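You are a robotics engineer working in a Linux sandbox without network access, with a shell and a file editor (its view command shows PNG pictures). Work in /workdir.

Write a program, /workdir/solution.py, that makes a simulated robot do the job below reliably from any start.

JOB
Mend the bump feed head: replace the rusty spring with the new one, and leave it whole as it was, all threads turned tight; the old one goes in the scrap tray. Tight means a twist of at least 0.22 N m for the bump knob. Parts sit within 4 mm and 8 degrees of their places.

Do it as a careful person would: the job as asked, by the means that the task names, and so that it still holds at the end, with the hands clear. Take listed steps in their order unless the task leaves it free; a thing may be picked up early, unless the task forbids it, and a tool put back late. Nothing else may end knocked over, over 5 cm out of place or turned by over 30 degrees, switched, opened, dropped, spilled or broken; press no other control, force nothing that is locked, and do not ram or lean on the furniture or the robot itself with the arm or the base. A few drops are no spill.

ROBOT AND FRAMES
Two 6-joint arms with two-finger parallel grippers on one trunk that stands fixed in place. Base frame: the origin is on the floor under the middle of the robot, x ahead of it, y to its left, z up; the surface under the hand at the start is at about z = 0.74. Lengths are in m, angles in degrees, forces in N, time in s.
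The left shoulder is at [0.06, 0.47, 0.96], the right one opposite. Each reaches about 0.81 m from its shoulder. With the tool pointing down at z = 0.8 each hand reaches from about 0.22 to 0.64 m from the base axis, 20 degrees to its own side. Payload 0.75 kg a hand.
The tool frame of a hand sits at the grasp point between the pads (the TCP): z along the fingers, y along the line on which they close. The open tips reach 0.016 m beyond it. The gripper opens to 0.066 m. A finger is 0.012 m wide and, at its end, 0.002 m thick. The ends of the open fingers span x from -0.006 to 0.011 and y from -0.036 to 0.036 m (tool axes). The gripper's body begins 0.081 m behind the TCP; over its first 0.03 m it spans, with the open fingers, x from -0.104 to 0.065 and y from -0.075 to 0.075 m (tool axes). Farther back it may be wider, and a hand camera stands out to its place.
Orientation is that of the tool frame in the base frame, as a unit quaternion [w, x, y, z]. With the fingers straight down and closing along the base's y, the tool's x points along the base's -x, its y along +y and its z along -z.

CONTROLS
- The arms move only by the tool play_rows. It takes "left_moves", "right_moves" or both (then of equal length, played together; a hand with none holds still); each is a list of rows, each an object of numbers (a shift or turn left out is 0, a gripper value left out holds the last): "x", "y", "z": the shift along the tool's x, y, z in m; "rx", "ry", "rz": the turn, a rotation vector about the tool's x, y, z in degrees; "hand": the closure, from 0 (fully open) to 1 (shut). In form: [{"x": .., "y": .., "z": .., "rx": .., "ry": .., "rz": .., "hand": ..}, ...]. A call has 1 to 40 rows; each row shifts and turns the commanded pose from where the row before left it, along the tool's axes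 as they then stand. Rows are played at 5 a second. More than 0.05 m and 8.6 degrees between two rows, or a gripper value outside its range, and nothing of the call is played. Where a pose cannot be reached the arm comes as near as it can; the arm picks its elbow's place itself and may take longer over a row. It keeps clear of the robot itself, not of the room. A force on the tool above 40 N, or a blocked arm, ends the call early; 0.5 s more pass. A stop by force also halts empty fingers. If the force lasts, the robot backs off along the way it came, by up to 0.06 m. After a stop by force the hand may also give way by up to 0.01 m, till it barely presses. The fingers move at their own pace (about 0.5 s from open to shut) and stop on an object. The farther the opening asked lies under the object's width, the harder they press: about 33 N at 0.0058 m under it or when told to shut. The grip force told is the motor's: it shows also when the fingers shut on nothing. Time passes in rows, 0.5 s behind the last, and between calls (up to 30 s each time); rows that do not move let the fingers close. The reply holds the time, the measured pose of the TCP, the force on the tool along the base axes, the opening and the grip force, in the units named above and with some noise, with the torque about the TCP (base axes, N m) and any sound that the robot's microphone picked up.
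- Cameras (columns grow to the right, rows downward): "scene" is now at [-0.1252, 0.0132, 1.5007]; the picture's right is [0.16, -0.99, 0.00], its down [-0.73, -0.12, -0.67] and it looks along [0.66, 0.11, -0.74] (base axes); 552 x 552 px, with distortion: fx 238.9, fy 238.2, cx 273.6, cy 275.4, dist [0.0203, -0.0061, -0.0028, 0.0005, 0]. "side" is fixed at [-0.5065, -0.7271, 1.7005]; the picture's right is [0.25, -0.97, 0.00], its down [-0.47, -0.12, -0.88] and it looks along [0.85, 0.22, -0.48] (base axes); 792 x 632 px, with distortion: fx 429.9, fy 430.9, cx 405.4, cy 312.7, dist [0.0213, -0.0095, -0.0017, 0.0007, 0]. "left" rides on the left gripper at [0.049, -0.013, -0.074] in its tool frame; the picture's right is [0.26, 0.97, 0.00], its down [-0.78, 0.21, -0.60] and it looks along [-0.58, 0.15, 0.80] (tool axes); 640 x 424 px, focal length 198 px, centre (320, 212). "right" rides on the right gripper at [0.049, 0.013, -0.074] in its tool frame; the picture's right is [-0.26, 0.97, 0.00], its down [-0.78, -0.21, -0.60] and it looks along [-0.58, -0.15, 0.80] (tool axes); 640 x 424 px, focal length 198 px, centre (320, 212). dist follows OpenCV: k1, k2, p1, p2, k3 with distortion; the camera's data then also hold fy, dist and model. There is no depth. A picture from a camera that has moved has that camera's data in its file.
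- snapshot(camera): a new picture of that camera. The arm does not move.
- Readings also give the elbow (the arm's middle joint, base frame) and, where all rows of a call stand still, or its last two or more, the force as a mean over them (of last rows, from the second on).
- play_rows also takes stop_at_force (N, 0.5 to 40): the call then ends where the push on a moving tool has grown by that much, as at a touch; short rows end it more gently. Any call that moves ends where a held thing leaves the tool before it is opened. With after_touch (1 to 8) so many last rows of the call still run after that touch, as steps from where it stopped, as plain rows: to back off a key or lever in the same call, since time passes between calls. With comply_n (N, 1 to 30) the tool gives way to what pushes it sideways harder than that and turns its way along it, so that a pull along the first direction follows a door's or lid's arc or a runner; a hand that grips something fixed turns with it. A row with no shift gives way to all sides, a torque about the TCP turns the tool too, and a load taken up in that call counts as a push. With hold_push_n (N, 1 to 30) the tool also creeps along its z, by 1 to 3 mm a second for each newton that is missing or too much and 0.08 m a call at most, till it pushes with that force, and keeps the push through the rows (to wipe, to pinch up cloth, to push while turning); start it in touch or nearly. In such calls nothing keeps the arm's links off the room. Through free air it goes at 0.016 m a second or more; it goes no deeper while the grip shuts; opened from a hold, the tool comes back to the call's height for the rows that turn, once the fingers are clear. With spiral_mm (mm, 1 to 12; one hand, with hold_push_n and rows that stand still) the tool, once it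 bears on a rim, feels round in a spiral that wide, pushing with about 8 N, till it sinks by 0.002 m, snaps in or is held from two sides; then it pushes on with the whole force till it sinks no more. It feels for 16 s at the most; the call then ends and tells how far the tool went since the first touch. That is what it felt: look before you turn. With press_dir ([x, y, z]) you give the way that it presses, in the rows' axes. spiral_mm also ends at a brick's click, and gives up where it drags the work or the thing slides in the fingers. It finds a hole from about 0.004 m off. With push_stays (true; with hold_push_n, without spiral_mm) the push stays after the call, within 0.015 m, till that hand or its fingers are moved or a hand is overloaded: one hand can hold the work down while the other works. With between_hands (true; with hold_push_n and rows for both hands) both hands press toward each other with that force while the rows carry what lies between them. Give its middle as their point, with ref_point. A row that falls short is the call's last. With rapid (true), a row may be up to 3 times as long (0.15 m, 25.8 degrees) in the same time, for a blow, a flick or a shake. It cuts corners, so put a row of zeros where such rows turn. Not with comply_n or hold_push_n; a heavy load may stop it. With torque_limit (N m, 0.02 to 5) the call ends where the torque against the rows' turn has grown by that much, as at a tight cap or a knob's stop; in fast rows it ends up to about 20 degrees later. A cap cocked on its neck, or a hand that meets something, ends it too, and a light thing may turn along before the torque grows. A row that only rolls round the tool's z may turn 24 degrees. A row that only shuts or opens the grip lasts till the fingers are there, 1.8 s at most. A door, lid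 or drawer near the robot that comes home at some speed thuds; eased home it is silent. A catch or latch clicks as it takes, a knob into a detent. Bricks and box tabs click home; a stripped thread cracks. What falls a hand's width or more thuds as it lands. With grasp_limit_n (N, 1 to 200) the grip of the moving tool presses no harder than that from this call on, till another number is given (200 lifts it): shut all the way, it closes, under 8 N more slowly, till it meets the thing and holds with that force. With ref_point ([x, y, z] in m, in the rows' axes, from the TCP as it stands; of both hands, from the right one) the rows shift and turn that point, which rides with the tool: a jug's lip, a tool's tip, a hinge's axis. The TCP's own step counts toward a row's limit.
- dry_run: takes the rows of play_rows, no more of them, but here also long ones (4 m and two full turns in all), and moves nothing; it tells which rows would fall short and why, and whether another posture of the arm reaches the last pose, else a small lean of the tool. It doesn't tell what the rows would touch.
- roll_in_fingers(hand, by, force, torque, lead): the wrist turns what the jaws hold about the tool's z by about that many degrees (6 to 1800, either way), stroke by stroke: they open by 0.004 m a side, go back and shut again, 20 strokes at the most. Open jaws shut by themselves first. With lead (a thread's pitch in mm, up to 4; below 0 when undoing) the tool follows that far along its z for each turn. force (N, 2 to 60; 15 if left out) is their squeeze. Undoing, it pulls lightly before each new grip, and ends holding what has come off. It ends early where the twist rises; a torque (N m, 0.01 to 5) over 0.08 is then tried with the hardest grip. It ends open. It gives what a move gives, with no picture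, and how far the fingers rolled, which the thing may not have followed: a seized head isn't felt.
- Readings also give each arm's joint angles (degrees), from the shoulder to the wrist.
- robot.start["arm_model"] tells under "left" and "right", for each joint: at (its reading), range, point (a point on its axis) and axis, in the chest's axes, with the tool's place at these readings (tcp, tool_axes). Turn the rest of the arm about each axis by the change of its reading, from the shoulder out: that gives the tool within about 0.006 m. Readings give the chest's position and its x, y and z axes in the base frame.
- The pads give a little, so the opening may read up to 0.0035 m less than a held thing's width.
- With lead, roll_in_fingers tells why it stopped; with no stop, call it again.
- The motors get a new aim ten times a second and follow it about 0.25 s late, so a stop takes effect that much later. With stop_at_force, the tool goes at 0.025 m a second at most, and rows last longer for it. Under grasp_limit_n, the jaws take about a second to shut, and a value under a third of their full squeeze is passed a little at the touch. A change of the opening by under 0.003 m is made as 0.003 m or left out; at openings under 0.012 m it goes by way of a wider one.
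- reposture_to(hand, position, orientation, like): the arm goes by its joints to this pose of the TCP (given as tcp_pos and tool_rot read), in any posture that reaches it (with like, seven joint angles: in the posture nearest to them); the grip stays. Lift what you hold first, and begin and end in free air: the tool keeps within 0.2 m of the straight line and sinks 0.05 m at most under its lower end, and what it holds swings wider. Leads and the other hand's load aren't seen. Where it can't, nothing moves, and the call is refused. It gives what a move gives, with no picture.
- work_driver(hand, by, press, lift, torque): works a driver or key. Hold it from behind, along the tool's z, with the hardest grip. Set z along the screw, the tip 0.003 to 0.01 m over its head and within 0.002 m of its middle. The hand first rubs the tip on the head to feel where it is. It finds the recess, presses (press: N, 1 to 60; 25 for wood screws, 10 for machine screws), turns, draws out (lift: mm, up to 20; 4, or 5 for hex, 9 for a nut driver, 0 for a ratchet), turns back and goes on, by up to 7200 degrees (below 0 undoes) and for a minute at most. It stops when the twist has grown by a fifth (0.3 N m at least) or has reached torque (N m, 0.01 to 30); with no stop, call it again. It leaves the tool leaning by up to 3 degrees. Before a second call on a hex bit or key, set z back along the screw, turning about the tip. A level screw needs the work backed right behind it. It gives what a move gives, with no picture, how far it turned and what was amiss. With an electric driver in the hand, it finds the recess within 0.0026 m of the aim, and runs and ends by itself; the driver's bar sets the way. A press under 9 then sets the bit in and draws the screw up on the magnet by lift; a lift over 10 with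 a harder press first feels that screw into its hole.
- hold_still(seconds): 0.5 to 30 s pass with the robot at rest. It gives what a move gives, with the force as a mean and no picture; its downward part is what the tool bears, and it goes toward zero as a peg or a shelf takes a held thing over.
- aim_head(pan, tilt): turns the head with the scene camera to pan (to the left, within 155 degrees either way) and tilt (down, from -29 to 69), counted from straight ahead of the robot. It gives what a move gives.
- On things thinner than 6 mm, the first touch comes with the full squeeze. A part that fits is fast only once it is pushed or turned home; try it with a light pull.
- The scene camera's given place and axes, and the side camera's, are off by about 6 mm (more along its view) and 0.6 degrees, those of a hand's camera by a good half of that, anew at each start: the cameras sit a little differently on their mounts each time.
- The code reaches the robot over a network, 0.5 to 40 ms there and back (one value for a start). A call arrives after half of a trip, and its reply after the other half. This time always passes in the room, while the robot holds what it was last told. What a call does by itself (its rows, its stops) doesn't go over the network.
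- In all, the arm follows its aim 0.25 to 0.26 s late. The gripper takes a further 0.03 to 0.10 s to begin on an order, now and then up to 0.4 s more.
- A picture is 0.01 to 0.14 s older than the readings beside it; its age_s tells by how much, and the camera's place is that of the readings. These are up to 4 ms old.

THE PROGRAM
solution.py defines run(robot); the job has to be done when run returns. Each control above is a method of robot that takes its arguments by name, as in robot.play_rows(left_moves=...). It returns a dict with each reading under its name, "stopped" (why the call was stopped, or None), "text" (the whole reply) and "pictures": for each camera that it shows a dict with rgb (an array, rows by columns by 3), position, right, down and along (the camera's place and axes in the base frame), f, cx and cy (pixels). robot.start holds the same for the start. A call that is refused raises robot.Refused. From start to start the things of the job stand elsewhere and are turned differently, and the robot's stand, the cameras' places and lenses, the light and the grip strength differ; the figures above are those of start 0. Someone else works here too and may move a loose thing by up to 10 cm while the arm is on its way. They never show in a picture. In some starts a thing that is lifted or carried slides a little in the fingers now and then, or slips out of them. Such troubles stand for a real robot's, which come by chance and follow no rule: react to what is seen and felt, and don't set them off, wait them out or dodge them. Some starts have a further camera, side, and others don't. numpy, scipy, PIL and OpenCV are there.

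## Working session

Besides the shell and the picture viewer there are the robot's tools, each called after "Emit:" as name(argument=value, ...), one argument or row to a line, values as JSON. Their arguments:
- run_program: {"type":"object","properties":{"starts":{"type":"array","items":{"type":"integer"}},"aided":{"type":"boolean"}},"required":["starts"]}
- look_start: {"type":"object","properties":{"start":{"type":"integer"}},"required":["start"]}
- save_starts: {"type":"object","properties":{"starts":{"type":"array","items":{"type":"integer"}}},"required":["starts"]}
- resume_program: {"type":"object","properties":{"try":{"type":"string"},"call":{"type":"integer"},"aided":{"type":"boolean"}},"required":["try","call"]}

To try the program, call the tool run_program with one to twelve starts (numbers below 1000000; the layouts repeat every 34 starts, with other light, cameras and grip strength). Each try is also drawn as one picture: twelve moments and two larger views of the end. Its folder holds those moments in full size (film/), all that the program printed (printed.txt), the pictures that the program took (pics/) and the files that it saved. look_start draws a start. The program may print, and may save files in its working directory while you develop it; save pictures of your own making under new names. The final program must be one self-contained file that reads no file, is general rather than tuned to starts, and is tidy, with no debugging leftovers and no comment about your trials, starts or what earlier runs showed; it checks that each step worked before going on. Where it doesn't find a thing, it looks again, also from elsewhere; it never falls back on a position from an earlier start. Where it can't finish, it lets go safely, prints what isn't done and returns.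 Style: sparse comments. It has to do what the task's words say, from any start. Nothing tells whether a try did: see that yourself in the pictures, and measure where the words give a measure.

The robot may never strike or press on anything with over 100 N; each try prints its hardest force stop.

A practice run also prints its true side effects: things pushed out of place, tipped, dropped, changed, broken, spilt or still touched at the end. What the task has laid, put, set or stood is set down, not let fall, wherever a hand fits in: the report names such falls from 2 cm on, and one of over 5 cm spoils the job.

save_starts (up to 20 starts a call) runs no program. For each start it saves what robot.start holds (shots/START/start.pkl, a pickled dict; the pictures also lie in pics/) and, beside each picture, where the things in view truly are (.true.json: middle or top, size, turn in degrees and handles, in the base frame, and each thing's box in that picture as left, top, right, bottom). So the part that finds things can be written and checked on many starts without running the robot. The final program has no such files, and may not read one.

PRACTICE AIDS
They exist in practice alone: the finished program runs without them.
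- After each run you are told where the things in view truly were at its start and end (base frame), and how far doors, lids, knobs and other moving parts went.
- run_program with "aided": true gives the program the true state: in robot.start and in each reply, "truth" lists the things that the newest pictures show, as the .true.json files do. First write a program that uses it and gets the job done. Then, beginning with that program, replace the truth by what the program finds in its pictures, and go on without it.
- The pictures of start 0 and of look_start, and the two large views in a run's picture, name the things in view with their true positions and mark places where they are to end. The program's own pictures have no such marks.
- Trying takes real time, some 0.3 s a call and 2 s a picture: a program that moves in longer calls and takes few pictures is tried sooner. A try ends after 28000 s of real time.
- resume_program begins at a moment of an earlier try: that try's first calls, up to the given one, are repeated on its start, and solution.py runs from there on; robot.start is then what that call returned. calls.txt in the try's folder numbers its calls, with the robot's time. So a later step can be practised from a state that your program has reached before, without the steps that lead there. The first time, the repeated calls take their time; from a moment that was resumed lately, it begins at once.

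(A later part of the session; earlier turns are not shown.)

```bash
cd /workdir && cat dev/e_job.py | head -560
```

```text
STACK = ['old spring', 'ring', 'spool', 'cover', 'knob']
# The height of each part's foot (mm) where it meets its guide.
ENTRY = {'spring': 86, 'ring': 86, 'spool': 72, 'cover': 80.4, 'knob': STUD}
LEANS = (0, 12, 24, 34)
HOVER = 45
STROKE = 160
PITCH = 1.35
THREAD = 98.5
# The twist asked for in N m, the wrist's own friction, and a margin.
TIGHT = 0.22 + 0.15 + 0.11


def nominal_grip(name, lean):
    """Where a standing part should lie in the tool frame."""
    pads = frame(UP * (GRIP[name] - 8) * MM, pointing(0, lean))
    return inverse(pads @ frame([-MM * (name != 'knob'), 0, -8 * MM]))


def opening(name):
    return min(OPEN, (WIDTH[name] + 18) * MM)


class Workshop:
    """The two arms, what is known of the things, and the skills of finding, taking and setting down."""

    def __init__(self, robot):
        self.robot, self.chart = robot, Chart()
        self.arms = [Arm(robot, side) for side in ('left', 'right')]
        self.main, self.parked = self.arms[0], set()
        self.head, self.stack, self.latched = None, list(STACK), True
        self.loose, self.lost, self.yaws = {}, {}, {}

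    def other(self, arm):
        return self.arms[arm is self.arms[0]]

    def seat(self, name):
        return raised(self.head, SEAT[name])

    def things(self, but=()):
        known = assembled(self.head, ['housing', *self.stack]) + list(self.loose.items())
        known += [(arm.held, arm.pose @ arm.grip) for arm in self.arms if arm.held]
        return [(name, T) for name, T in known if name not in but]

    def heights(self, *but):
        return self.chart.heights(self.things([*but, *(arm.held for arm in self.arms)]))

    def look(self, arm, chart=True):
        """Takes a picture, and corrects the arm's pose by what it shows of the head."""
        pic = arm.picture()
        self.register(arm, pic)
        if chart:
            self.chart.add(*plan_view(pic, 0, self.things()))
        return pic

    def register(self, arm, pic):
        fixed = ['housing'] + ['cover'] * self.latched
        for search in (0, 12) if arm.located else (45,):
            arm.locate(pic, assembled(self.head, fixed), self.things([*fixed, 'tray']), search)
            if pic.located:
                break

    def fit(self, pic, name, T, cov, search=0):
        """A part's pose in the picture, searched for within so many mm of T, and how well it fits."""
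        others, middle = self.things([name, 'tray']), apply(T, UP * 10 * MM)
        reach = min(20, int(np.ceil(search * MM * pic.f / norm(middle - pic.pose[:3, 3]))))
        fit = Fit(pic, lambda: pic.edges([(name, T)], others), middle, cov, reach)
        return fit.moved(T), fit.quality * min(1, fit.count / 35)

    def park(self, arm):
        if arm.side not in self.parked:
            self.go(arm, frame([0.28, 0.85 * arm.kin.shoulder[1], TABLE + 0.27], DOWN))
            self.parked.add(arm.side)

    def travel(self, arm, T):
        self.park(self.other(arm))
        self.parked.discard(arm.side)
        self.go(arm, T)

    def clear_height(self, grip=None):
        """The height of the TCP at which the hand, and what it holds, passes over the head."""
        top = SEAT['knob'] + 23 if 'knob' in self.stack else STUD
        return TABLE + (top + 15) * MM + max(16 * MM, 0 if grip is None else grip[2, 3])

    def go(self, arm, T):
        z = self.clear_height(arm.grip if arm.held else None)
        start, end = (frame([*P[:2, 3], max(z, P[2, 3])], P[:3, :3]) for P in (arm.pose, T))
        if norm(T[:2, 3] - start[:2, 3]) < 25 * MM and abs(heading(inverse(start) @ T @ frame(R=DOWN))) < 20:
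            return arm.move(T)
        q = arm.posture(end)
        swing = (0 if q is None else arm.kin.sense * q[5] / DEG) - arm.roll
        if abs(swing) > 80:
            arm.move(start)
            arm.spin(swing)
            start = arm.pose
        corners = [high for high, low in ((start, arm.pose), (end, T)) if high[2, 3] > low[2, 3] + 2 * MM]
        arm.move(*corners, T, step=0.04)

    def viewpoint(self, arm, point, height, swing=0):
        """A pose from which the hand's camera sees this point of the table."""
        out = point[:2] - arm.kin.shoulder[:2]
        for lean in (0, 10, 20, 30):
            rise = TABLE + height * MM + WRIST * np.cos(lean * DEG) - arm.kin.shoulder[2]
            reach = np.sqrt(0.565 ** 2 - rise ** 2) + WRIST * np.sin(lean * DEG)
            wanted = norm(out) - height * MM * np.tan((lean + 5) * DEG)
            if wanted < reach:
                break
        place = arm.kin.shoulder[:2] + out / norm(out) * np.clip(wanted, 0.25, reach)
        return frame([*place, TABLE + height * MM], pointing(bearing(out), lean) @ yawed(-swing))

    def nearest_arm(self, point):
        return min(self.arms, key=lambda arm: norm(point[:2] - arm.kin.shoulder[:2]))

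    def find_head(self):
        T, quality = max((spot_head(arm.first_picture) for arm in self.arms), key=lambda found: found[1])
        for x, y in [(0.4, 0.1), (0.4, -0.1), (0.4, 0.3), (0.4, -0.3), (0.52, 0.15), (0.52, -0.15), (0.28, 0.01)]:
            if quality > 0.45:
                break
            arm = self.nearest_arm(np.array([x, y]))
            self.travel(arm, self.viewpoint(arm, np.array([x, y]), 290))
            T, quality = spot_head(arm.picture())
        if quality <= 0.45:
            raise Failed('the head is not to be seen')
        self.head = on_table(T[:2, 3], bearing(T[:3, 0]))

    def survey(self):
        """Finds the head, gauges both arms on it, and finds the tray, the new spring and the free room."""
        self.find_head()
        centre, pics = self.head[:3, 3], []
        first = self.other(self.nearest_arm(centre))
        for arm in (first, self.other(first)):
            arm.origin = centre
            for height, swing in ((260, 0), (230, 45), (230, -45), (200, 0), (290, 20)):
                self.travel(arm, self.viewpoint(arm, centre, height, swing))
                pic = self.look(arm, chart=False)
                pics += [(arm, pic)] * pic.located
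                if sum(owner is arm for owner, _ in pics) == 3:
                    break
        self.main = min(self.arms, key=lambda arm: self.stretch(arm, centre))
        if not self.main.located:
            raise Failed('the head is not where it was seen')
        missing = [name for name in ('tray', 'spring') if not self.spot(name, [pic for _, pic in pics], centre, 0.45)]
        for _, pic in pics:
            self.chart.add(*plan_view(pic, 0, self.things()))
        for name in missing:
            if not self.search(name, centre, 0.5):
                raise Failed(f'the {name} is not to be seen')

    def stretch(self, arm, point):
        """How far a point lies from the arm's shoulder, by the arm's own reckoning."""
        return norm((point - arm.pose[:3, 3] + arm.read[:3, 3] - arm.kin.shoulder)[:2])

    def spot(self, name, pics, near, within):
        """Finds a loose thing by its tint and shape, and makes sure of a part by its outline."""
        known = self.things([name, 'tray'] if name == 'old spring' else [name])
        views = [plan_view(pic, LOOKS[name][1], known) for pic in pics]
        found = candidates(name, *blend(views), near, within, 0.3 if name == 'tray' else 0.15)
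        if name != 'tray':
            places = [T[:3, 3] for T, _ in found] + [T[:3, 3] for other, T in self.loose.items() if other == name]
            found = [self.make_out(name, pics, place) for place in places]
            found = sorted((one for one in found if one[1] > 0.42), key=lambda one: -one[1])
        if found:
            self.loose[name] = found[0][0]
        return bool(found)

    def make_out(self, name, pics, place):
        """The pose of a part that stands near place, and how well it fits most of the pictures."""
        R = yawed(self.yaws.get(name, 0))
        fits = [self.fit(pic, name, frame(place, R), spread([4, 4, 1.5], 0.7), 10) for pic in pics]
        fits = sorted((one for one in fits if one[1] > 0), key=lambda one: one[1]) or fits
        T, quality = fits[len(fits) // 2]
        return frame(T[:3, 3], R), quality

    def search(self, name, near, within, views=7):
        """Looks for a thing from above, at one place after another."""
        offsets = [np.zeros(3), *(within * 0.55 * yawed(yaw)[:, 0] for yaw in (180, -90, 90, 0, -135, 135))]
        pics = []
        for offset in offsets[:views]:
            point = np.clip(near + offset, [0.25, -0.45, 0], [0.55, 0.45, 1])
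            arm = self.nearest_arm(point)
            self.travel(arm, self.viewpoint(arm, point, 260))
            pics.append(self.look(arm))
            if self.spot(name, pics if name == 'tray' else pics[-1:], near, within):
                return True
        return False

    def lose(self, name, place):
        self.lost[name] = place
        self.loose.pop(name, None)
        if name in self.stack:
            self.stack.remove(name)

    def see(self, arm, name):
        """Finds a loose thing anew; tells by how many mm it is off the place where it was taken to be."""
        was = self.loose[name][:3, 3]
        if not self.spot(name, [self.look(arm)], was, 0.15):
            self.lose(name, was)
            raise Failed(f'the {name} is not where it was')
        return norm(self.loose[name][:2, 3] - was[:2]) / MM

    def stance(self, arm, name, place, grip, heights):
        """The tool's pose, clear of other things, for a part that stands at place and lies at grip in the hand."""
        base, points, options = frame(place) @ inverse(grip), hand_points(opening(name)), []
        natural = bearing(place - arm.kin.shoulder) - heading(base)
        for swing in range(-90, 91, 15):
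            T = twisted(base, np.r_[0, 0, 0, UP * (natural + swing) * DEG], place)
            options.append((abs(swing) / 15 + max(0, overlap(heights, apply(T, points)) + 8), T))
        for cost, T in sorted(options, key=lambda option: option[0]):
            high = frame([*T[:2, 3], max(T[2, 3], self.clear_height(grip))], T[:3, :3])
            if arm.posture(high) is not None and arm.posture(T) is not None:
                return cost, T
        return np.inf, None

    def ways_to_take(self, name):
        """Each arm and lean that reaches a loose part, the easiest first."""
        heights, place, ways = widened(self.heights(name)), self.loose[name][:3, 3], []
        for arm in self.arms:
            for lean in LEANS:
                cost, T = self.stance(arm, name, place, nominal_grip(name, lean), heights)
                if T is not None:
                    ways.append((cost + lean / 2 + 8 * (arm is not self.main or lean > 0), arm, lean, T))
        if not ways:
            raise Failed(f'the {name} is out of reach')
        return [way[1:] for way in sorted(ways, key=lambda way: way[0])]

    def take(self, name, suits=lambda arm, lean: True):
        """Picks a loose part up, if it can be in a way that suits; returns the arm and its lean."""
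        for _ in range(6):
            ways = self.ways_to_take(name)
            arm, lean, T = next((way for way in ways if suits(*way[:2])), ways[0])
            reach = inverse(self.loose[name]) @ T
            self.travel(arm, raised(T, HOVER))
            if self.see(arm, name) > 12:
                continue
            was = self.loose[name]
            arm.set_gap(opening(name))
            arm.move(raised(was @ reach, 24), step=0.015)
            self.spot(name, [self.look(arm, chart=False)], was[:3, 3], 0.1)
            if norm(self.loose[name][:2, 3] - was[:2, 3]) < 5 * MM:
                self.grasp(arm, name, self.loose[name], self.loose[name] @ reach)
                arm.grip[1, 3] = 0
                del self.loose[name]
                return arm, lean
            arm.move(raised(arm.pose, 25))
        raise Failed(f'the {name} could not be taken')

    def grasp(self, arm, name, part, T):
        arm.move(raised(T, 6), T, step=0.01)
        arm.settle(T, 1.5)
        if arm.pose[2, 3] > T[2, 3] + 6 * MM:
            raise Failed(f'the fingers do not get round the {name}')
        self.close_on(arm, name, part)

    def close_on(self, arm, name, part, force=200):
        arm.set_gap(0, force)
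        if not -6 < arm.gap / MM - WIDTH[name] < 2.5:
            raise Failed(f'the fingers did not close on the {name}')
        arm.held, arm.grip = name, inverse(arm.pose) @ part

    def check_grip(self, arm):
        """Finds how the part lies in the fingers: much as before, unless it has clearly slid."""
        pic = self.look(arm)
        R = np.kron(np.eye(2), pic.tool[:3, :3])
        kept, slid = (self.fit(pic, arm.held, pic.tool @ arm.grip, R @ cov @ R.T, search)
                      for cov, search in ((spread([2, 1, 2], 0.6), 2), (spread([5, 1, 5], [1, 8, 1]), 8)))
        T, quality = slid if slid[1] > kept[1] + 0.06 else kept
        if quality > 0.35:
            arm.grip = inverse(pic.tool) @ T

    def foot(self, arm):
        """The height of the held part's foot over the table, in mm."""
        return ((arm.pose @ arm.grip)[2, 3] - TABLE) / MM

    def bears(self, arm, step, force, correction=np.zeros(6)):
        """One step down; tells whether the held part now bears on something."""
        sunk = -arm.step(-step, correction)
        return arm.force[2] > force + 6 * (sunk > 0.6 * step)

    def lower(self, arm, height, force=7):
        """Lowers the held part till it bears on something, which is expected at about this height."""
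        while self.foot(arm) > height - 14:
            if self.bears(arm, np.clip(self.foot(arm) - height - 3, np.clip(5 * arm.give, 2, 4), 8), force):
                break

    def release(self, arm):
        gap, arm.held = opening(arm.held) if arm.held else max(arm.gap + 18 * MM, 40 * MM), None
        arm.set_gap(gap)
        arm.move(raised(arm.pose, HOVER), step=0.015)

    def set_down(self, arm, T, wary=True):
        """Sets the held part down with the tool at T. A wary hand keeps it where it bears too early or too late."""
        name, height = arm.held, ((T @ arm.grip)[2, 3] - TABLE) / MM
        self.travel(arm, raised(T, 14))
        self.lower(arm, height)
        if abs(height - self.foot(arm)) < 8:
            arm.correct_height((height - self.foot(arm)) * MM)
        elif wary:
            arm.goal = arm.q
            arm.step(HOVER)
            return False
        part = arm.pose @ arm.grip
        self.yaws[name] = bearing(part[:3, 0])
        self.loose[name] = frame([*part[:2, 3], TABLE + height * MM], yawed(self.yaws[name]))
        self.release(arm)
        self.see(arm, name)
        return True

    def put_aside(self, arm, taker):
        T = self.free_spot(arm, taker)
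        if not self.set_down(arm, T):
            self.chart.block((T @ arm.grip)[:3, 3], LOOKS[arm.held][0] + 10)
            self.check_grip(arm)
            self.set_down(arm, self.free_spot(arm, taker), wary=False)

    def free_spot(self, arm, taker):
        """The tool's pose for setting the held part down, where the taker can pick it up."""
        name, heights, centre = arm.held, self.heights(), self.head[:2, 3]
        toward = arm.kin.shoulder[:2] - centre
        near = centre + 0.12 * toward / norm(toward) if taker is arm else np.array([0.33, 0.0])
        room, places = depth_in(heights == 0)[::4, ::4] - LOOKS[name][0], GRID[::4, ::4]
        lean = tilt(frame(R=DOWN) @ arm.grip)
        spare = [0.575 + WRIST * np.sin(slant * DEG) - norm(places - one.kin.shoulder[:2], axis=2)
                 for one, slant in ((arm, lean), (taker, 0))]
        cost = norm(places - near, axis=2) / MM + 6 * np.maximum(0, max(22, 55 - LOOKS[name][0]) - room)
        cost += 3 * np.maximum(0, 15 - spare[1] / MM) + 4 * np.maximum(0, BODY + 0.04 - places[..., 0]) / MM
        cost[(room < 12) | (spare[0] < 0)] = np.inf
        heights, options = widened(heights), []
        for index in np.argsort(cost, None)[:60:3]:
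            if np.isfinite(cost.flat[index]):
                extra, T = self.stance(arm, name, np.r_[places.reshape(-1, 2)[index], TABLE], arm.grip, heights)
                options.append((cost.flat[index] + 8 * extra, T))
                if extra < 3:
                    break
        cost, T = min(options, key=lambda option: option[0], default=(0, None))
        if T is None:
            raise Failed(f'there is no room for the {name}')
        return T


class Repair(Workshop):
    swing = 0

    def over_head(self, arm, height):
        """The tool's pose that has the held part upright on the head's axis, its foot at this height."""
        part = arm.pose @ arm.grip
        axis = np.cross(part[:3, 2], UP)
        upright = turn(axis / (norm(axis) + 1e-12) * tilt(part) * DEG)
        return frame(raised(self.head, height)[:3, 3], upright @ part[:3, :3]) @ inverse(arm.grip)

    def off_axis(self, arm):
        return difference(self.over_head(arm, self.foot(arm)), arm.pose)

    def head_stance(self, name):
        grip = nominal_grip(name, 0)
        yaw = bearing(self.head[:3, 3] - self.main.kin.shoulder) + self.swing
        return frame(self.seat(name)[:3, 3], yawed(yaw)) @ inverse(grip)

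    def on_arbor(self, pic, name):
        """A part's pose on the head's axis, seated or caught higher up, or None."""
        T, quality = self.fit(pic, name, self.seat(name), spread([1.5, 1.5, 2.5], 3))
        if quality < 0.6:
            caught = max((self.fit(pic, name, raised(self.head, height), spread([2, 2, 4], 15), 4)
                          for height in np.arange(SEAT[name] + 6, STUD, 6)), key=lambda one: one[1])
            if caught[1] > quality + 0.15 or quality < 0.4:
                T, quality = caught
        return T if quality > 0.4 and norm(T[:2, 3] - self.head[:2, 3]) < 8 * MM else None

    def inspect(self, name):
        T = self.head_stance(name)
        self.travel(self.main, raised(T, max(35, (self.clear_height() - T[2, 3]) / MM)))
        return self.on_arbor(self.look(self.main), name)

    def draw(self, name):
        """Takes the topmost part out of the head."""
        arm, part, seat = self.main, self.inspect(name), self.seat(name)
        try:
            if part is None:
                raise Failed(f'the {name} is not to be seen in the head')
            if part[2, 3] - seat[2, 3] < 4 * MM:
                part = seat
            T = frame(apply(part, UP * 5 * MM) - apply(seat, UP * 5 * MM)) @ self.head_stance(name)
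            arm.set_gap(opening(name))
            arm.move(raised(T, 18), step=0.015)
            self.grasp(arm, name, part, T)
        except Failed:
            self.lose(name, seat[:3, 3])
            raise
        if name == 'knob':
            self.unscrew(arm)
        elif name == 'cover':
            self.latched = False
            if not self.pull(arm, 32):
                raise Failed('the cover does not come off')
        self.stack.remove(name)
        self.lift_out(arm)

    def take_off(self, name):
        if name in self.stack:
            self.draw(name)
            self.check_grip(self.main)
            if name == 'old spring':
                self.discard(self.main)
            else:
                self.put_aside(self.main, self.main)

    def lift_out(self, arm, height=STUD + 10):
        """Draws the held part straight up, by default clear of the stud."""
        arm.goal, step = arm.q, 6
        while self.foot(arm) < height:
            arm.step(min(step, height + 4 - self.foot(arm)), 0.5 * self.off_axis(arm) * (np.arange(6) < 2))
            if arm.force[2] < -16:
                self.stack.append(arm.held)
                raise Failed(f'the {arm.held} is stuck')
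            step *= 1.6

    def pull(self, arm, force):
        """Pulls on the held part till the reading shows this force; tells whether it came free."""
        risen = 0.0
        while risen < 3.5:
            if arm.force[2] < -force:
                return False
            risen += arm.step(np.clip(4 * arm.give, 1.5, 4))
        return True

    def regrip(self, arm, roll, height, force=200):
        """Opens, turns the hand back to this roll and takes the knob again, its foot at this height."""
        place, arm.held = raised(self.head, height + GRIP['knob'])[:3, 3], None
        arm.set_gap(OPEN)
        if norm(arm.pose[:2, 3] - place[:2]) > 5 * MM:
            arm.move(frame(place, pointing(heading(arm.pose))))
        arm.spin(roll - arm.roll)
        arm.settle(frame(place, pointing(heading(arm.pose))), 2)
        self.close_on(arm, 'knob', raised(self.head, height), force)

    def unscrew(self, arm):
        height = self.foot(arm)
        for _ in range(16):
            rise = PITCH * (STROKE - arm.roll) / 360
            arm.spin(STROKE - arm.roll, rise)
            height = min(height + rise, THREAD)
            if height > THREAD - 4 and self.pull(arm, 9):
                return
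            self.regrip(arm, -STROKE, height)
        raise Failed('the knob does not come off')

    def tray_stance(self, arm, grip):
        heights, tray = widened(self.heights('tray', 'old spring')), self.loose['tray']
        places = [apply(tray, np.array([x, y, 4]) * MM) for x in (0, -14, 14, -27, 27) for y in (0, -12, 12)]
        for place in sorted(places, key=lambda place: norm(place - tray[:3, 3])):
            if self.stretch(arm, place) < 0.6 + WRIST * np.sin(tilt(frame(R=DOWN) @ grip) * DEG):
                cost, T = self.stance(arm, 'old spring', place, grip, heights)
                if cost < 12:
                    return T
        return None

    def in_tray(self):
        offset = apply(inverse(self.loose['tray']), self.loose['old spring'][:3, 3])
        return all(abs(offset[:2]) < (TRAY[:2] - 10) * MM)

    def discard(self, arm):
        """Sets the old spring into the tray, or where the other arm can take it on."""
        for _ in range(4):
            T = self.tray_stance(arm, arm.grip)
            if T is None:
                break
            self.travel(arm, frame([*T[:2, 3], self.clear_height(arm.grip)], T[:3, :3]))
            if self.see(arm, 'tray') < 10:
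                T = self.tray_stance(arm, arm.grip)
                if T is not None and self.set_down(arm, T):
                    return
        self.put_aside(arm, self.other(arm))

    def scrap(self, name):
        def reaches_tray(arm, lean):
            return self.tray_stance(arm, nominal_grip(name, lean)) is not None

        for _ in range(5):
            if self.in_tray():
                place = self.loose['tray'][:3, 3]
                arm = self.nearest_arm(place)
                self.travel(arm, self.viewpoint(arm, place, 200))
                self.see(arm, name)
                self.see(arm, 'tray')
                if self.in_tray():
                    return
            self.discard(self.take(name, reaches_tray)[0])
        raise Failed('the old spring is not in the tray')

    def fetch(self, name):
        """Gets a loose part into the main hand, by way of a nearer spot if need be."""
        for _ in range(4):
            arm, lean = self.take(name)
            if arm is self.main and lean == 0:
                return
            self.put_aside(arm, self.main)
        raise Failed(f'the {name} cannot be brought to the head')

    def steer(self, arm, height, aside=np.zeros(6)):
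        """Lowers the held part in short steps, edging it onto the head's axis; tells whether nothing stopped it."""
        entry = ENTRY[arm.held]
        while self.foot(arm) > height + 1.5:
            error = self.off_axis(arm) + aside
            gain = 0.7 * (norm(error[:2]) > 0.5 * MM and self.foot(arm) > entry)
            if self.bears(arm, np.clip(self.foot(arm) - max(height, entry + 4), 2.5, 5), TOUCH, gain * error):
                return False
        return True

    def wriggle(self, arm):
        """Twists a part that has caught on an edge; tells whether it slid on."""
        for degrees in (-22, 22):
            arm.spin(degrees)
        return arm.force[2] < TOUCH

    def thread_on(self, arm):
        """Lowers the held part over the stud to its place. Where it catches, it is tried a little to one side."""
        name, entry = arm.held, ENTRY[arm.held]
        rest = {'knob': THREAD, 'cover': SEAT['cover'] + 3}.get(name, SEAT[name])
        for peck in range(12):
            if peck % 3 == 0:
                self.lift_out(arm)
                self.check_grip(arm)
                arm.move(self.over_head(arm, STUD + 16))
                self.steer(arm, entry + 13)
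                self.check_grip(arm)
            aside = np.r_[yawed(137 * peck)[:, 0] * 0.35 * MM * np.sqrt(peck), 0, 0, 0]
            if self.steer(arm, entry - 4.5, aside) or self.wriggle(arm):
                self.lower(arm, rest, 7 if name == 'knob' else 9)
            if self.foot(arm) < rest + (1.7 if name == 'knob' else 4.5):
                return
            self.lift_out(arm, entry + 6)
        raise Failed(f'the {name} does not go on')

    def put_on(self, name):
        arm = self.main
        if name in self.stack:
            self.draw(name)
        else:
            self.fetch(name)
        T = self.seat(name) @ inverse(arm.grip)
        if name in ('spring', 'knob') or arm.posture(T) is None or abs(arm.posture(T)[5]) > 140 * DEG:
            T = self.head_stance(name)
        self.travel(arm, raised(T, STUD + 18 - SEAT[name]))
        if name == 'knob':
            arm.spin(STROKE - arm.roll)
        self.thread_on(arm)
        if name == 'knob':
            self.screw_on(arm)
        else:
            if name == 'cover':
                self.press_home(arm)
            self.stack.append(name)
        self.release(arm)
        if name == 'knob':
            arm.spin(-arm.roll)
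        part = self.on_arbor(self.look(arm), name)
        if part is None or part[2, 3] - self.seat(name)[2, 3] > (3 if name in ('cover', 'knob') else 4.5) * MM:
            raise Failed(f'the {name} is not seated')
        self.latched = 'cover' in self.stack
```

```bash
cd /workdir && sed -n 560,640p dev/e_job.py && cat dev/c_arm.py dev/main.py dev/dbg.py
```

```text
    def press_home(self, arm):
        while arm.force[2] < 35 and self.foot(arm) > SEAT['cover'] - 8:
            arm.step(-3.5 * arm.give)
            if arm.heard('snap', 'click'):
                return
        arm.ease()
        if self.pull(arm, 8):
            raise Failed('the cover does not click home')

    def screw_on(self, arm):
        """Runs the knob down with a soft grip, which slips at its seat, and then turns it tight slowly."""
        height = THREAD
        for stroke in range(16):
            start = arm.roll
            free = arm.spin(-STROKE - start, PITCH * (-STROKE - start) / 360, torque_limit=0.12)
            height = max(height + PITCH * (arm.roll - start) / 360, SEAT['knob'])
            if stroke == 0:
                if self.pull(arm, 9):
                    raise Failed('the thread has not caught')
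                self.stack.append('knob')
            elif not free or height == SEAT['knob']:
                self.regrip(arm, 0, height)
                if self.tighten(arm):
                    return
            self.regrip(arm, STROKE, height, 10)
        raise Failed('the knob does not get tight')

    def tighten(self, arm):
        for _ in range(12):
            arm.spin(-1)
            if arm.value('ft_torque')[2] > TIGHT:
                return True
        return False

    def empty_hands(self):
        for arm in self.arms:
            if arm.dropped:
                self.lose(arm.dropped, (arm.pose @ arm.grip)[:3, 3])
            if arm.held and arm.held not in self.stack:
                if norm(self.off_axis(arm)[:2]) < 15 * MM:
                    self.lift_out(arm)
                self.check_grip(arm)
                self.put_aside(arm, self.main)
            elif arm.held or arm.dropped or arm.pose[2, 3] < self.clear_height():
                arm.dropped = None
                self.release(arm)

    def retrieve(self, name, place):
        """Finds a thing that has fallen or been moved: on the table, or back on the arbor."""
        if not self.search(name, place, 0.2, views=1):
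            over_arbor = name != 'tray' and 'knob' not in self.stack and norm(place[:2] - self.head[:2, 3]) < 0.12
            if over_arbor and self.inspect(name) is not None:
                self.stack.append(name)
            elif not self.search(name, place, 0.35):
                raise Failed(f'the {name} is not to be seen')
        del self.lost[name]

    def attempt(self, step, *args):
        """Does a step, putting things in order and starting it afresh after each mishap."""
        for count in range(8):
            self.swing = (0, 0, 25, -25)[count % 4]
            try:
                if count:
                    self.empty_hands()
                for name, place in list(self.lost.items()):
                    self.retrieve(name, place)
                return step(*args)
            except (Failed, self.robot.Refused) as trouble:
                last = trouble
        raise Failed(last)

    def steps(self):
        return [('finding the things', self.survey, ()),
                *((f'taking the {name} out', self.take_off, (name,)) for name in reversed(STACK)),
                *((f'putting the {name} in', self.put_on, (name,)) for name in ['spring', *STACK[1:]]),
                ('scrapping the old spring', self.scrap, ('old spring',))]

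JOINTS = [0, 1, 3, 4, 5, 6]
LEAST_MOVE = np.array([0.025, 0.04, 0.05, 0.04, 0.04, 0.5]) * DEG
SLACK = np.array([0.28, 0.63, 0.45, 0.25, 0.12, 0.33]) * DEG
TOUCH = 6.5
OPEN = 0.066
WRIST = 0.2
BODY = 0.245


class Kinematics:
    def __init__(self, start, side):
        model = start['arm_model'][side]
        chest = np.array(start['chest position'])
        self.zero = np.array(model['at'])[JOINTS] * DEG
        self.limits = np.array(model['range'])[JOINTS] * DEG
        self.points = np.array(model['point'])[JOINTS] + chest
        self.axes = np.array(model['axis'])[JOINTS]
        self.axes /= norm(self.axes, axis=1)[:, None]
        self.tool = frame(model['tcp'] + chest, turn(rotvec(np.array(model['tool_axes']).T)))
        self.shoulder = self.points[1]
        self.sense = -np.sign(self.axes[5] @ self.tool[:3, 2])

    def forward(self, q):
        """The tool's pose and the Jacobian."""
        T, axes, points = np.eye(4), [], []
        for point, axis, R in zip(self.points, self.axes, turn(self.axes * (q - self.zero)[:, None])):
            axes.append(T[:3, :3] @ axis)
            points.append(apply(T, point))
            T = T @ frame(point - R @ point, R)
        T = T @ self.tool
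        return T, np.c_[np.cross(axes, T[:3, 3] - points), axes].T

    def solve(self, T, q):
        """Joint angles for pose T, starting from q, or None where it is out of reach."""
        low, high = (self.limits + [3 * DEG, -3 * DEG]).T
        low[2] = 26 * DEG
        for _ in range(40):
            now, J = self.forward(q)
            error = difference(T, now)
            if norm(error) < 1e-6:
                return q
            step = np.linalg.solve(J.T @ J + 1e-7 * np.eye(6), J.T @ error)
            q = np.clip(q + step * min(1, 0.4 / abs(step).max()), low, high)
        return None


class Arm:
    """One arm: moves to true poses, making up for joint friction and for errors in the readings."""

    def __init__(self, robot, side):
        self.robot, self.side = robot, side
        self.kin = Kinematics(robot.start, side)
        self.take(robot.start)
        self.aim = self.goal = self.q
        self.held = self.grip = self.dropped = None
        # Each joint stops short of its aim by a lag, plus a slack against the way that it moved.
        self.lag, self.slack = np.zeros(6), SLACK.copy()
        self.friction_doubt = np.array([np.diag([0.6 * DEG, 0.2 * s]) ** 2 for s in SLACK])
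        self.origin, self.located = np.array([0.4, 0.0, TABLE]), False
        sd = np.r_[[1.5 * DEG] * 6, [30 * MM] * 2, 3 * MM, 5 * DEG, [0.4 * MM] * 3, [0.2 * DEG] * 3,
                   [0.01] * 9, [3 * DEG] * 9]
        self.weights, self.doubt, self.offset = np.zeros(len(sd)), np.diag(sd ** 2), np.zeros(6)
        shot = robot.start['pictures'].get(side) or robot.snapshot(camera=side)['pictures'][side]
        self.given_mount = inverse(self.read) @ Picture(shot).given
        self.mount = fit_mount(Picture(shot), self.given_mount, self.gap)
        self.first_picture = self.picture(shot)

    def take(self, reply):
        self.reply = reply
        q, place = np.array(self.value('joint angles'))[JOINTS] * DEG, np.array(self.value('tcp_pos'))
        T, J = self.kin.forward(q)
        J, error = J[:3] / (0.1 * MM), (place - T[:3, 3]) / (0.1 * MM)
        self.q = q + np.linalg.solve(J.T @ J + np.eye(6) / (0.03 * DEG) ** 2, J.T @ error)
        self.read = frame(place, self.kin.forward(self.q)[0][:3, :3])
        self.gap, self.force = self.value('finger_gap'), np.array(self.value('contact_force'))

    def value(self, key):
        return self.reply[f'{self.side}_{key}']

    def basis(self, q):
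        """How the error of the read pose depends on joint offsets, on the head's place and on the tool's."""
        T, J = self.kin.forward(q)
        arm, R = T[:3, 3] - self.origin, T[:3, :3]
        place = np.c_[np.eye(6)[:, :3], np.r_[np.cross(UP, arm), UP]]
        return np.c_[J, place, np.kron(np.eye(2), R), np.kron(np.eye(6), arm - 0.12 * UP)]

    def true_pose(self, q):
        return twisted(self.kin.forward(q)[0], self.basis(q) @ self.weights + self.offset)

    @property
    def pose(self):
        return self.true_pose(self.q)

    @property
    def give(self):
        """How many mm the command must go beyond a touch, up or down, for each newton."""
        return (self.kin.forward(self.q)[1][2] ** 2).sum() / 0.5

    @property
    def roll(self):
        """The last joint's angle, counter-clockwise from above."""
        return self.kin.sense * self.q[5] / DEG

    def joints_for(self, T, q):
        for _ in range(3):
            q = self.kin.solve(twisted(T, -(self.basis(q) @ self.weights + self.offset)), q)
            if q is None:
                return None
        return q

    def posture(self, T):
        """Joint angles for a pose that the arm reaches with some bend to spare, or None."""
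        if norm(apply(T, -WRIST * UP) - self.kin.shoulder) > 0.64:
            return None
        q = self.joints_for(T, self.q * (np.arange(6) < 5))
        if q is None or q[2] < 32 * DEG or T[2, 3] < TABLE + 0.15 and self.kin.forward(q)[0][0, 3] < BODY:
            return None
        return q

    def neutral(self, q):
        """The aim at which the joints rest at q with no push either way. The shoulder sags with the reach."""
        reach = norm((self.kin.forward(q)[0][:3, 3] - self.kin.shoulder)[:2])
        return q + self.lag + np.eye(6)[1] * 3 * DEG * (0.37 - reach)

    def picture(self, shot=None):
        pic = Picture(shot or self.robot.snapshot(camera=self.side)['pictures'][self.side])
        q = self.kin.solve(pic.given @ inverse(self.given_mount), self.q)
        pic.q = self.q if q is None else q
        pic.tool = self.true_pose(pic.q)
        pic.pose = pic.tool @ self.mount
        pic.hide_fingers(self.mount, self.gap)
        return pic

    def locate(self, pic, parts, others, search):
        """Corrects the arm's pose by a picture of fixed parts, which the others may hide."""
        B = self.basis(pic.q)
        prior = B @ self.doubt @ B.T + spread(0.5, 0.15)
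        tool = twisted(self.kin.forward(pic.q)[0], B @ self.weights)
        pic.pose = tool @ self.mount
        fit = Fit(pic, lambda: pic.edges(parts, others), tool[:3, 3], prior, search)
        pic.located = bool(fit.quality > 0.5 and fit.count > 60)
        if pic.located:
            self.located = True
            gain = self.doubt @ B.T @ np.linalg.inv(prior)
            self.weights = self.weights + gain @ fit.x
            self.doubt = self.doubt - gain @ (prior - fit.cov) @ gain.T
            self.offset = np.zeros(6)
            self.offset = difference(twisted(tool, fit.x), self.true_pose(pic.q))
        pic.tool = self.true_pose(pic.q)
        pic.pose = pic.tool @ self.mount

    def correct_height(self, error):
        """Corrects the arm's pose by a touch, which shows that the tool is so much higher than reckoned."""
        row = self.basis(self.q)[2]
        gain = self.doubt @ row / (row @ self.doubt @ row + (1.5 * MM) ** 2)
        self.weights, self.doubt = self.weights + gain * error, self.doubt - np.outer(gain, row @ self.doubt)

    def play(self, rows, **options):
        """Plays the rows; tells whether they ran to their end."""
        for i in range(0, len(rows), 40):
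            self.take(self.robot.play_rows(**{self.side + '_moves': rows[i:i + 40]}, **options))
            stopped = self.reply['stopped'] or 'out of reach' in self.reply['text']
            if stopped:
                self.aim = self.goal = self.q
                self.friction_doubt[:, 0, 0] += (0.3 * DEG) ** 2
            if self.held and ('left the tool' in self.reply['text'] or self.gap < (WIDTH[self.held] - 8) * MM):
                self.dropped, self.held = self.held, None
                raise Failed(f'the {self.dropped} has slipped out of the fingers')
            if stopped:
                return False
        return True

    def drive(self, aims, then=(), **options):
        """Plays rows that take the command through these joint angles."""
        poses = [self.kin.forward(q)[0] for q in [self.aim, *aims]]
        rows = []
        for A, B in zip(poses, poses[1:]):
            D = inverse(A) @ B
            count = int(max(norm(D[:3, 3]) / 0.048, norm(rotvec(D[:3, :3])) / (8.4 * DEG))) + 1
            part = rotvec(D[:3, :3]) / count
            for i in range(count):
                values = np.r_[turn(-i * part) @ D[:3, 3] / count, part / DEG]
                rows.append(dict(zip(('x', 'y', 'z', 'rx', 'ry', 'rz'), map(float, values))))
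        self.aim = aims[-1]
        return self.play([*rows, *then], **options)

    def follow(self, path, free=True):
        """Moves through joint angles, leading each joint by its friction in the way that it goes."""
        start = self.q if free else self.goal
        lead, aims = (self.aim - self.neutral(start)).clip(-self.slack, self.slack), []
        for a, b in zip([start, *path], path):
            before, lead = lead, np.where(abs(b - a) > LEAST_MOVE, np.sign(b - a) * self.slack, lead)
            if abs(lead - before)[:5].max() > 0.7 * DEG:
                aims.append(self.neutral(a) + lead)
            aims.append(self.neutral(b) + lead)
        self.goal = path[-1]
        done = self.drive(aims)
        if done and free and abs(self.force[2]) < TOUCH:
            self.learn(start, lead)
        return done

    def learn(self, start, lead):
        drift = 0.03 * DEG + 0.012 * norm((self.q - start)[:5])
        for j, (P, behind) in enumerate(zip(self.friction_doubt, self.aim - self.neutral(self.q))):
            P[0, 0] += drift ** 2
            h = np.array([1, np.sign(lead[j])])
            miss = behind - h[1] * self.slack[j]
            if abs(lead[j]) > 0.99 * self.slack[j] and (h[1] * (self.q - start)[j] > 0.2 * DEG or h[1] * miss > 0):
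                gain = P @ h / (h @ P @ h + (0.22 * DEG) ** 2)
                self.lag[j] += gain[0] * miss
                self.slack[j] = np.clip(self.slack[j] + gain[1] * miss, 0.6 * SLACK[j], 1.4 * SLACK[j])
                P -= np.outer(gain, h @ P)

    def line(self, T, q, step):
        """Joint angles along the straight line from q to T, slowing at its end, or None."""
        now, path = self.true_pose(q), []
        d = difference(T, now)
        rows = max(norm(d[:3]) / step, norm(d[3:]) / (7.5 * DEG))
        shares = list(np.linspace(0, 1, int(rows) + 2)[1:])
        if rows * step > 0.012:
            shares.insert(-1, 1 - 0.25 / len(shares))
        for share in shares:
            q = self.joints_for(twisted(now, d * share), q)
            if q is None:
                return None
            path.append(q)
        return path

    def move(self, *poses, step=0.03, free=True):
        """Straight lines through the poses. A move that is not free starts from the last goal, as in a guide."""
        path = [self.q if free else self.goal]
        for T in poses:
            part = self.line(T, path[-1], step)
            if part is None:
                raise Failed(f'the {self.side} arm cannot reach {T[:3, 3].round(3)}')
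            path += part
        if not self.follow(path[1:], free):
            raise Failed(f'the {self.side} arm was stopped')

    def settle(self, T, across):
        for _ in range(3):
            d = difference(T, self.pose)
            if self.force[2] > TOUCH or norm(d[:2]) < across * MM and abs(d[2]) < 1.8 * MM and norm(d[3:5]) < 0.8 * DEG:
                return
            self.move(T)

    def step(self, rise, correction=np.zeros(6)):
        """Raises the goal by so many mm, whatever holds the tool; tells how far the tool rose."""
        start = self.pose[2, 3]
        self.move(raised(twisted(self.true_pose(self.goal), correction), rise), step=0.004, free=False)
        return (self.pose[2, 3] - start) / MM

    def ease(self, then=(), **options):
        """Takes all push and pull off the tool, where it stands."""
        self.goal = self.q
        return self.drive([self.neutral(self.q)], then, **options)

    def spin(self, degrees, rise=0.0, **options):
        """Turns the last joint, counter-clockwise from above, while the tool rises by so many mm."""
        count = int(abs(degrees) / 23) + 1
        aim = self.aim + np.eye(6)[5] * self.kin.sense * degrees * DEG
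        raised_aim = self.kin.solve(self.kin.forward(aim)[0] @ frame(-rise * MM * UP), aim)
        if raised_aim is None:
            raised_aim, rise = aim, 0.0
        self.aim, self.goal = raised_aim, self.goal + raised_aim - self.aim
        row = {'z': -rise * MM / count, 'rz': -float(degrees) / count}
        return self.play([row] * count, **options)

    def heard(self, *sounds):
        return any(sound in line for line in self.reply['text'].splitlines() if line.startswith('heard')
                   for sound in sounds)

    def set_gap(self, gap, force=200):
        self.ease([{'hand': float(np.clip(1 - gap / OPEN, 0, 1))}], grasp_limit_n=force)


def run(robot):
    robot=Rob(robot); t0=time.time(); first=0
    if RESUME:
        job,first,G_['calls']=restore(RESUME,robot)
    else: job=Repair(robot)
    G_['job']=job
    try:
        for k,(what,step,args) in list(enumerate(job.steps()))[first:LAST]:
            dump(f's{k}.pkl',job,k,G_['calls']); log('=====',k,what)
            job.attempt(step,*args)
            if k==0:
                say('head',job.head[:2,3]*1e3,job.main.side,{n:(str(rel(T)[:2]),round(bearing(T[:3,0]))) for n,T in job.loose.items()}); chart_png(job,'chart0.png')
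        if LAST is None:
            for arm in job.arms: job.park(arm)
        else: dump(f's{LAST}.pkl',job,LAST,G_['calls'])
        say('DONE')
    except Exception as e:
        say('FAILED in',k,what,repr(e)); log(traceback.format_exc())
    flush()
    if job.head is not None: chart_png(job,'chart1.png')
    say('real',round(time.time()-t0),'cpu',round(time.process_time()))


import pickle, os, time, functools, traceback
np.set_printoptions(precision=1, suppress=True, linewidth=220)
SC=np.r_[[1e3]*3,[57.3]*3]
G_={'calls':0,'truth':{},'n':0,'fits':[],'t':0,'job':None}
TN={'spring':'new spring','old spring':'rusty spring','ring':'thrust ring','spool':'wound spool','cover':'head cover','knob':'bump knob','tray':'scrap tray'}
LOG=[None]
def log(*a):
    if LOG[0] is None: LOG[0]=open('log.txt','w')
    print(f"{G_['calls']:4d} {G_['t']:5.0f}",*a,file=LOG[0],flush=True)
def say(*a): print(f"[{G_['calls']} {G_['t']:.0f}s]",*a); log('#',*a)
class Rob:
    def __init__(s,r): s.r=r; s.start=r.start; s.Refused=r.Refused; s.note(r.start)
    def note(s,rep):
        G_['t']=rep.get('t',G_['t'])
        for t in rep.get('truth',[]):
            if 'centre' in t and t['name']!='leaflet':
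                old=G_['truth'].get(t['name']); G_['truth'][t['name']]=t
                if old is None or norm(np.subtract(old['centre'],t['centre']))>.0015 or abs(old['tilt']-t['tilt'])>2: log('      TRUTH',t['name'],t['centre'],'yaw',t['yaw'],'tilt',t['tilt'],t['foot_top_z'])
    def __getattr__(s,k):
        def f(**kw):
            rep=getattr(s.r,k)(**kw); G_['calls']+=1; s.note(rep); return rep
        return f
def extra(r):
    return [l for l in r['text'].split('\n') if not any(k in l for k in ('_tcp_pos','_tool_rot','_contact_force','_ft_torque','_finger_','_joint angles','_elbow','chest ','head pan','joints allow','stops so far','stopped in row','_mean force')) and not l.startswith('t: ')] or ''
def rel(T):
    J=G_['job']; o=J.head[:3,3] if J is not None and J.head is not None else np.array([0,0,TABLE]); return (T[:3,3]-o)*1e3
def overlay(pic, fits, name, sc=2):
    im = (255*(pic.rgb[:,:,::-1]/255.)**.75).astype(np.uint8)
    im = cv2.resize(im, None, fx=sc, fy=sc, interpolation=cv2.INTER_CUBIC)
    cs,_ = cv2.findContours(cv2.resize(pic.hidden,None,fx=sc,fy=sc), cv2.RETR_LIST, cv2.CHAIN_APPROX_SIMPLE); cv2.drawContours(im, cs, -1, (255,0,255), 1)
    for f in fits:
        if not f.count: continue
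        for u, h in zip(pic.project(f.points, twisted(f.start, f.x, f.about)), f.hits):
            cv2.circle(im, tuple((((u+.5)*sc-.5)*16).clip(-9e4,9e4).round().astype(int)), 14, (0,255,0) if h > .3 else (255,255,0), -1, cv2.LINE_AA, 4)
    cv2.imwrite(name, im)
def dump(name, *objs):
    class P(pickle.Pickler):
        def persistent_id(s, o):
            if isinstance(o,Rob): return 'robot'
            if isinstance(o, type) and o.__name__ in globals() and globals()[o.__name__] is o and o.__module__==Arm.__module__: return 'cls:'+o.__name__
    with open(name, 'wb') as f: P(f, 2).dump(objs)
def restore(name, robot):
    class U(pickle.Unpickler):
        def persistent_load(s, k): return robot if k == 'robot' else globals()[k[4:]]
    return U(open(name, 'rb')).load()
def hook(cls,name):
    def deco(g):
        f=getattr(cls,name)
        setattr(cls,name,functools.wraps(f)(lambda *a,**k: g(f,*a,**k)))
    return deco
@hook(Arm,'play')
def _(f,A,rows,**o):
    try: return f(A,rows,**o)
    finally:
        who=[x.name for x in traceback.extract_stack(limit=14) if x.name not in ('_','<lambda>','drive','follow','play','ease','move')]
        log('  ',A.side[0],'.'.join(who[-2:]),len(rows),'p',rel(A.pose),'e',(difference(A.pose,A.true_pose(A.goal))*SC)[:3],'F',A.force.round().astype(int),'Tz',A.value('ft_torque')[2],'gap',round(A.gap*1e3,1),f'foot {((A.pose@A.grip)[2,3]-TABLE)*1e3:.1f}' if A.held else '',(A.reply['stopped'] or '')[:200],extra(A.reply))
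        if A.reply['stopped'] and 'torque grew' not in A.reply['stopped'] or 'out of reach' in A.reply['text']: say('STOP',(A.reply['stopped'] or '')[:100],extra(A.reply))
@hook(Fit,'__init__')
def _(f,F,*a,**k):
    f(F,*a,**k); G_['fits'].append(F)
def flush():
    fs=G_['fits']; G_['fits']=[]
    for pic in {id(f.pic):f.pic for f in fs if hasattr(f.pic,'no')}.values():
        mine=[f for f in fs if f.pic is pic]; overlay(pic,mine[:1]+sorted(mine[1:],key=lambda f:f.quality)[-1:],f'o{pic.no:03d}.jpg')
@hook(Arm,'picture')
def _(f,A,*a):
    flush(); pic=f(A,*a); pic.no=G_['calls']; return pic
@hook(Workshop,'register')
def _(f,J,A,pic):
    f(J,A,pic); F=G_['fits'][-1]; log(' LOOK',A.side[0],pic.located,round(F.quality,2),F.count,F.x*SC)
    if KEEP:
        np.savez_compressed(f'k{pic.no:03d}.npz',rgb=pic.rgb,f=pic.f,centre=pic.centre,pose=pic.pose,tool=pic.tool,hidden=pic.hidden,head=J.head,names=[n for n,_ in J.things()],poses=[T for _,T in J.things()])
@hook(Workshop,'fit')
def _(f,J,pic,name,T,*a):
    r=f(J,pic,name,T,*a); log(' FIT',name,round(r[1],2),G_['fits'][-1].count,'from',rel(T),'to',rel(r[0]),'tilt',round(tilt(r[0]),1)); return r
_cand=candidates
def candidates(name,*a,**k):
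    r=_cand(name,*a,**k); log(' CAND',name,[(str(rel(T)[:2]),round(bearing(T[:3,0])),round(float(s),2)) for T,s in r]); return r
def chart_png(J,name):
    h=J.heights(); im=np.dstack([J.chart.seen*100,J.chart.taken*150,np.clip(h*2+60*(h>0),0,255)])[::-1,::-1]; cv2.imwrite(name,im.astype(np.uint8))
KEEP=True
_fi=Failed.__init__
def _finit(s,*a): _fi(s,*a); say('MISHAP',*a)
Failed.__init__=_finit
```

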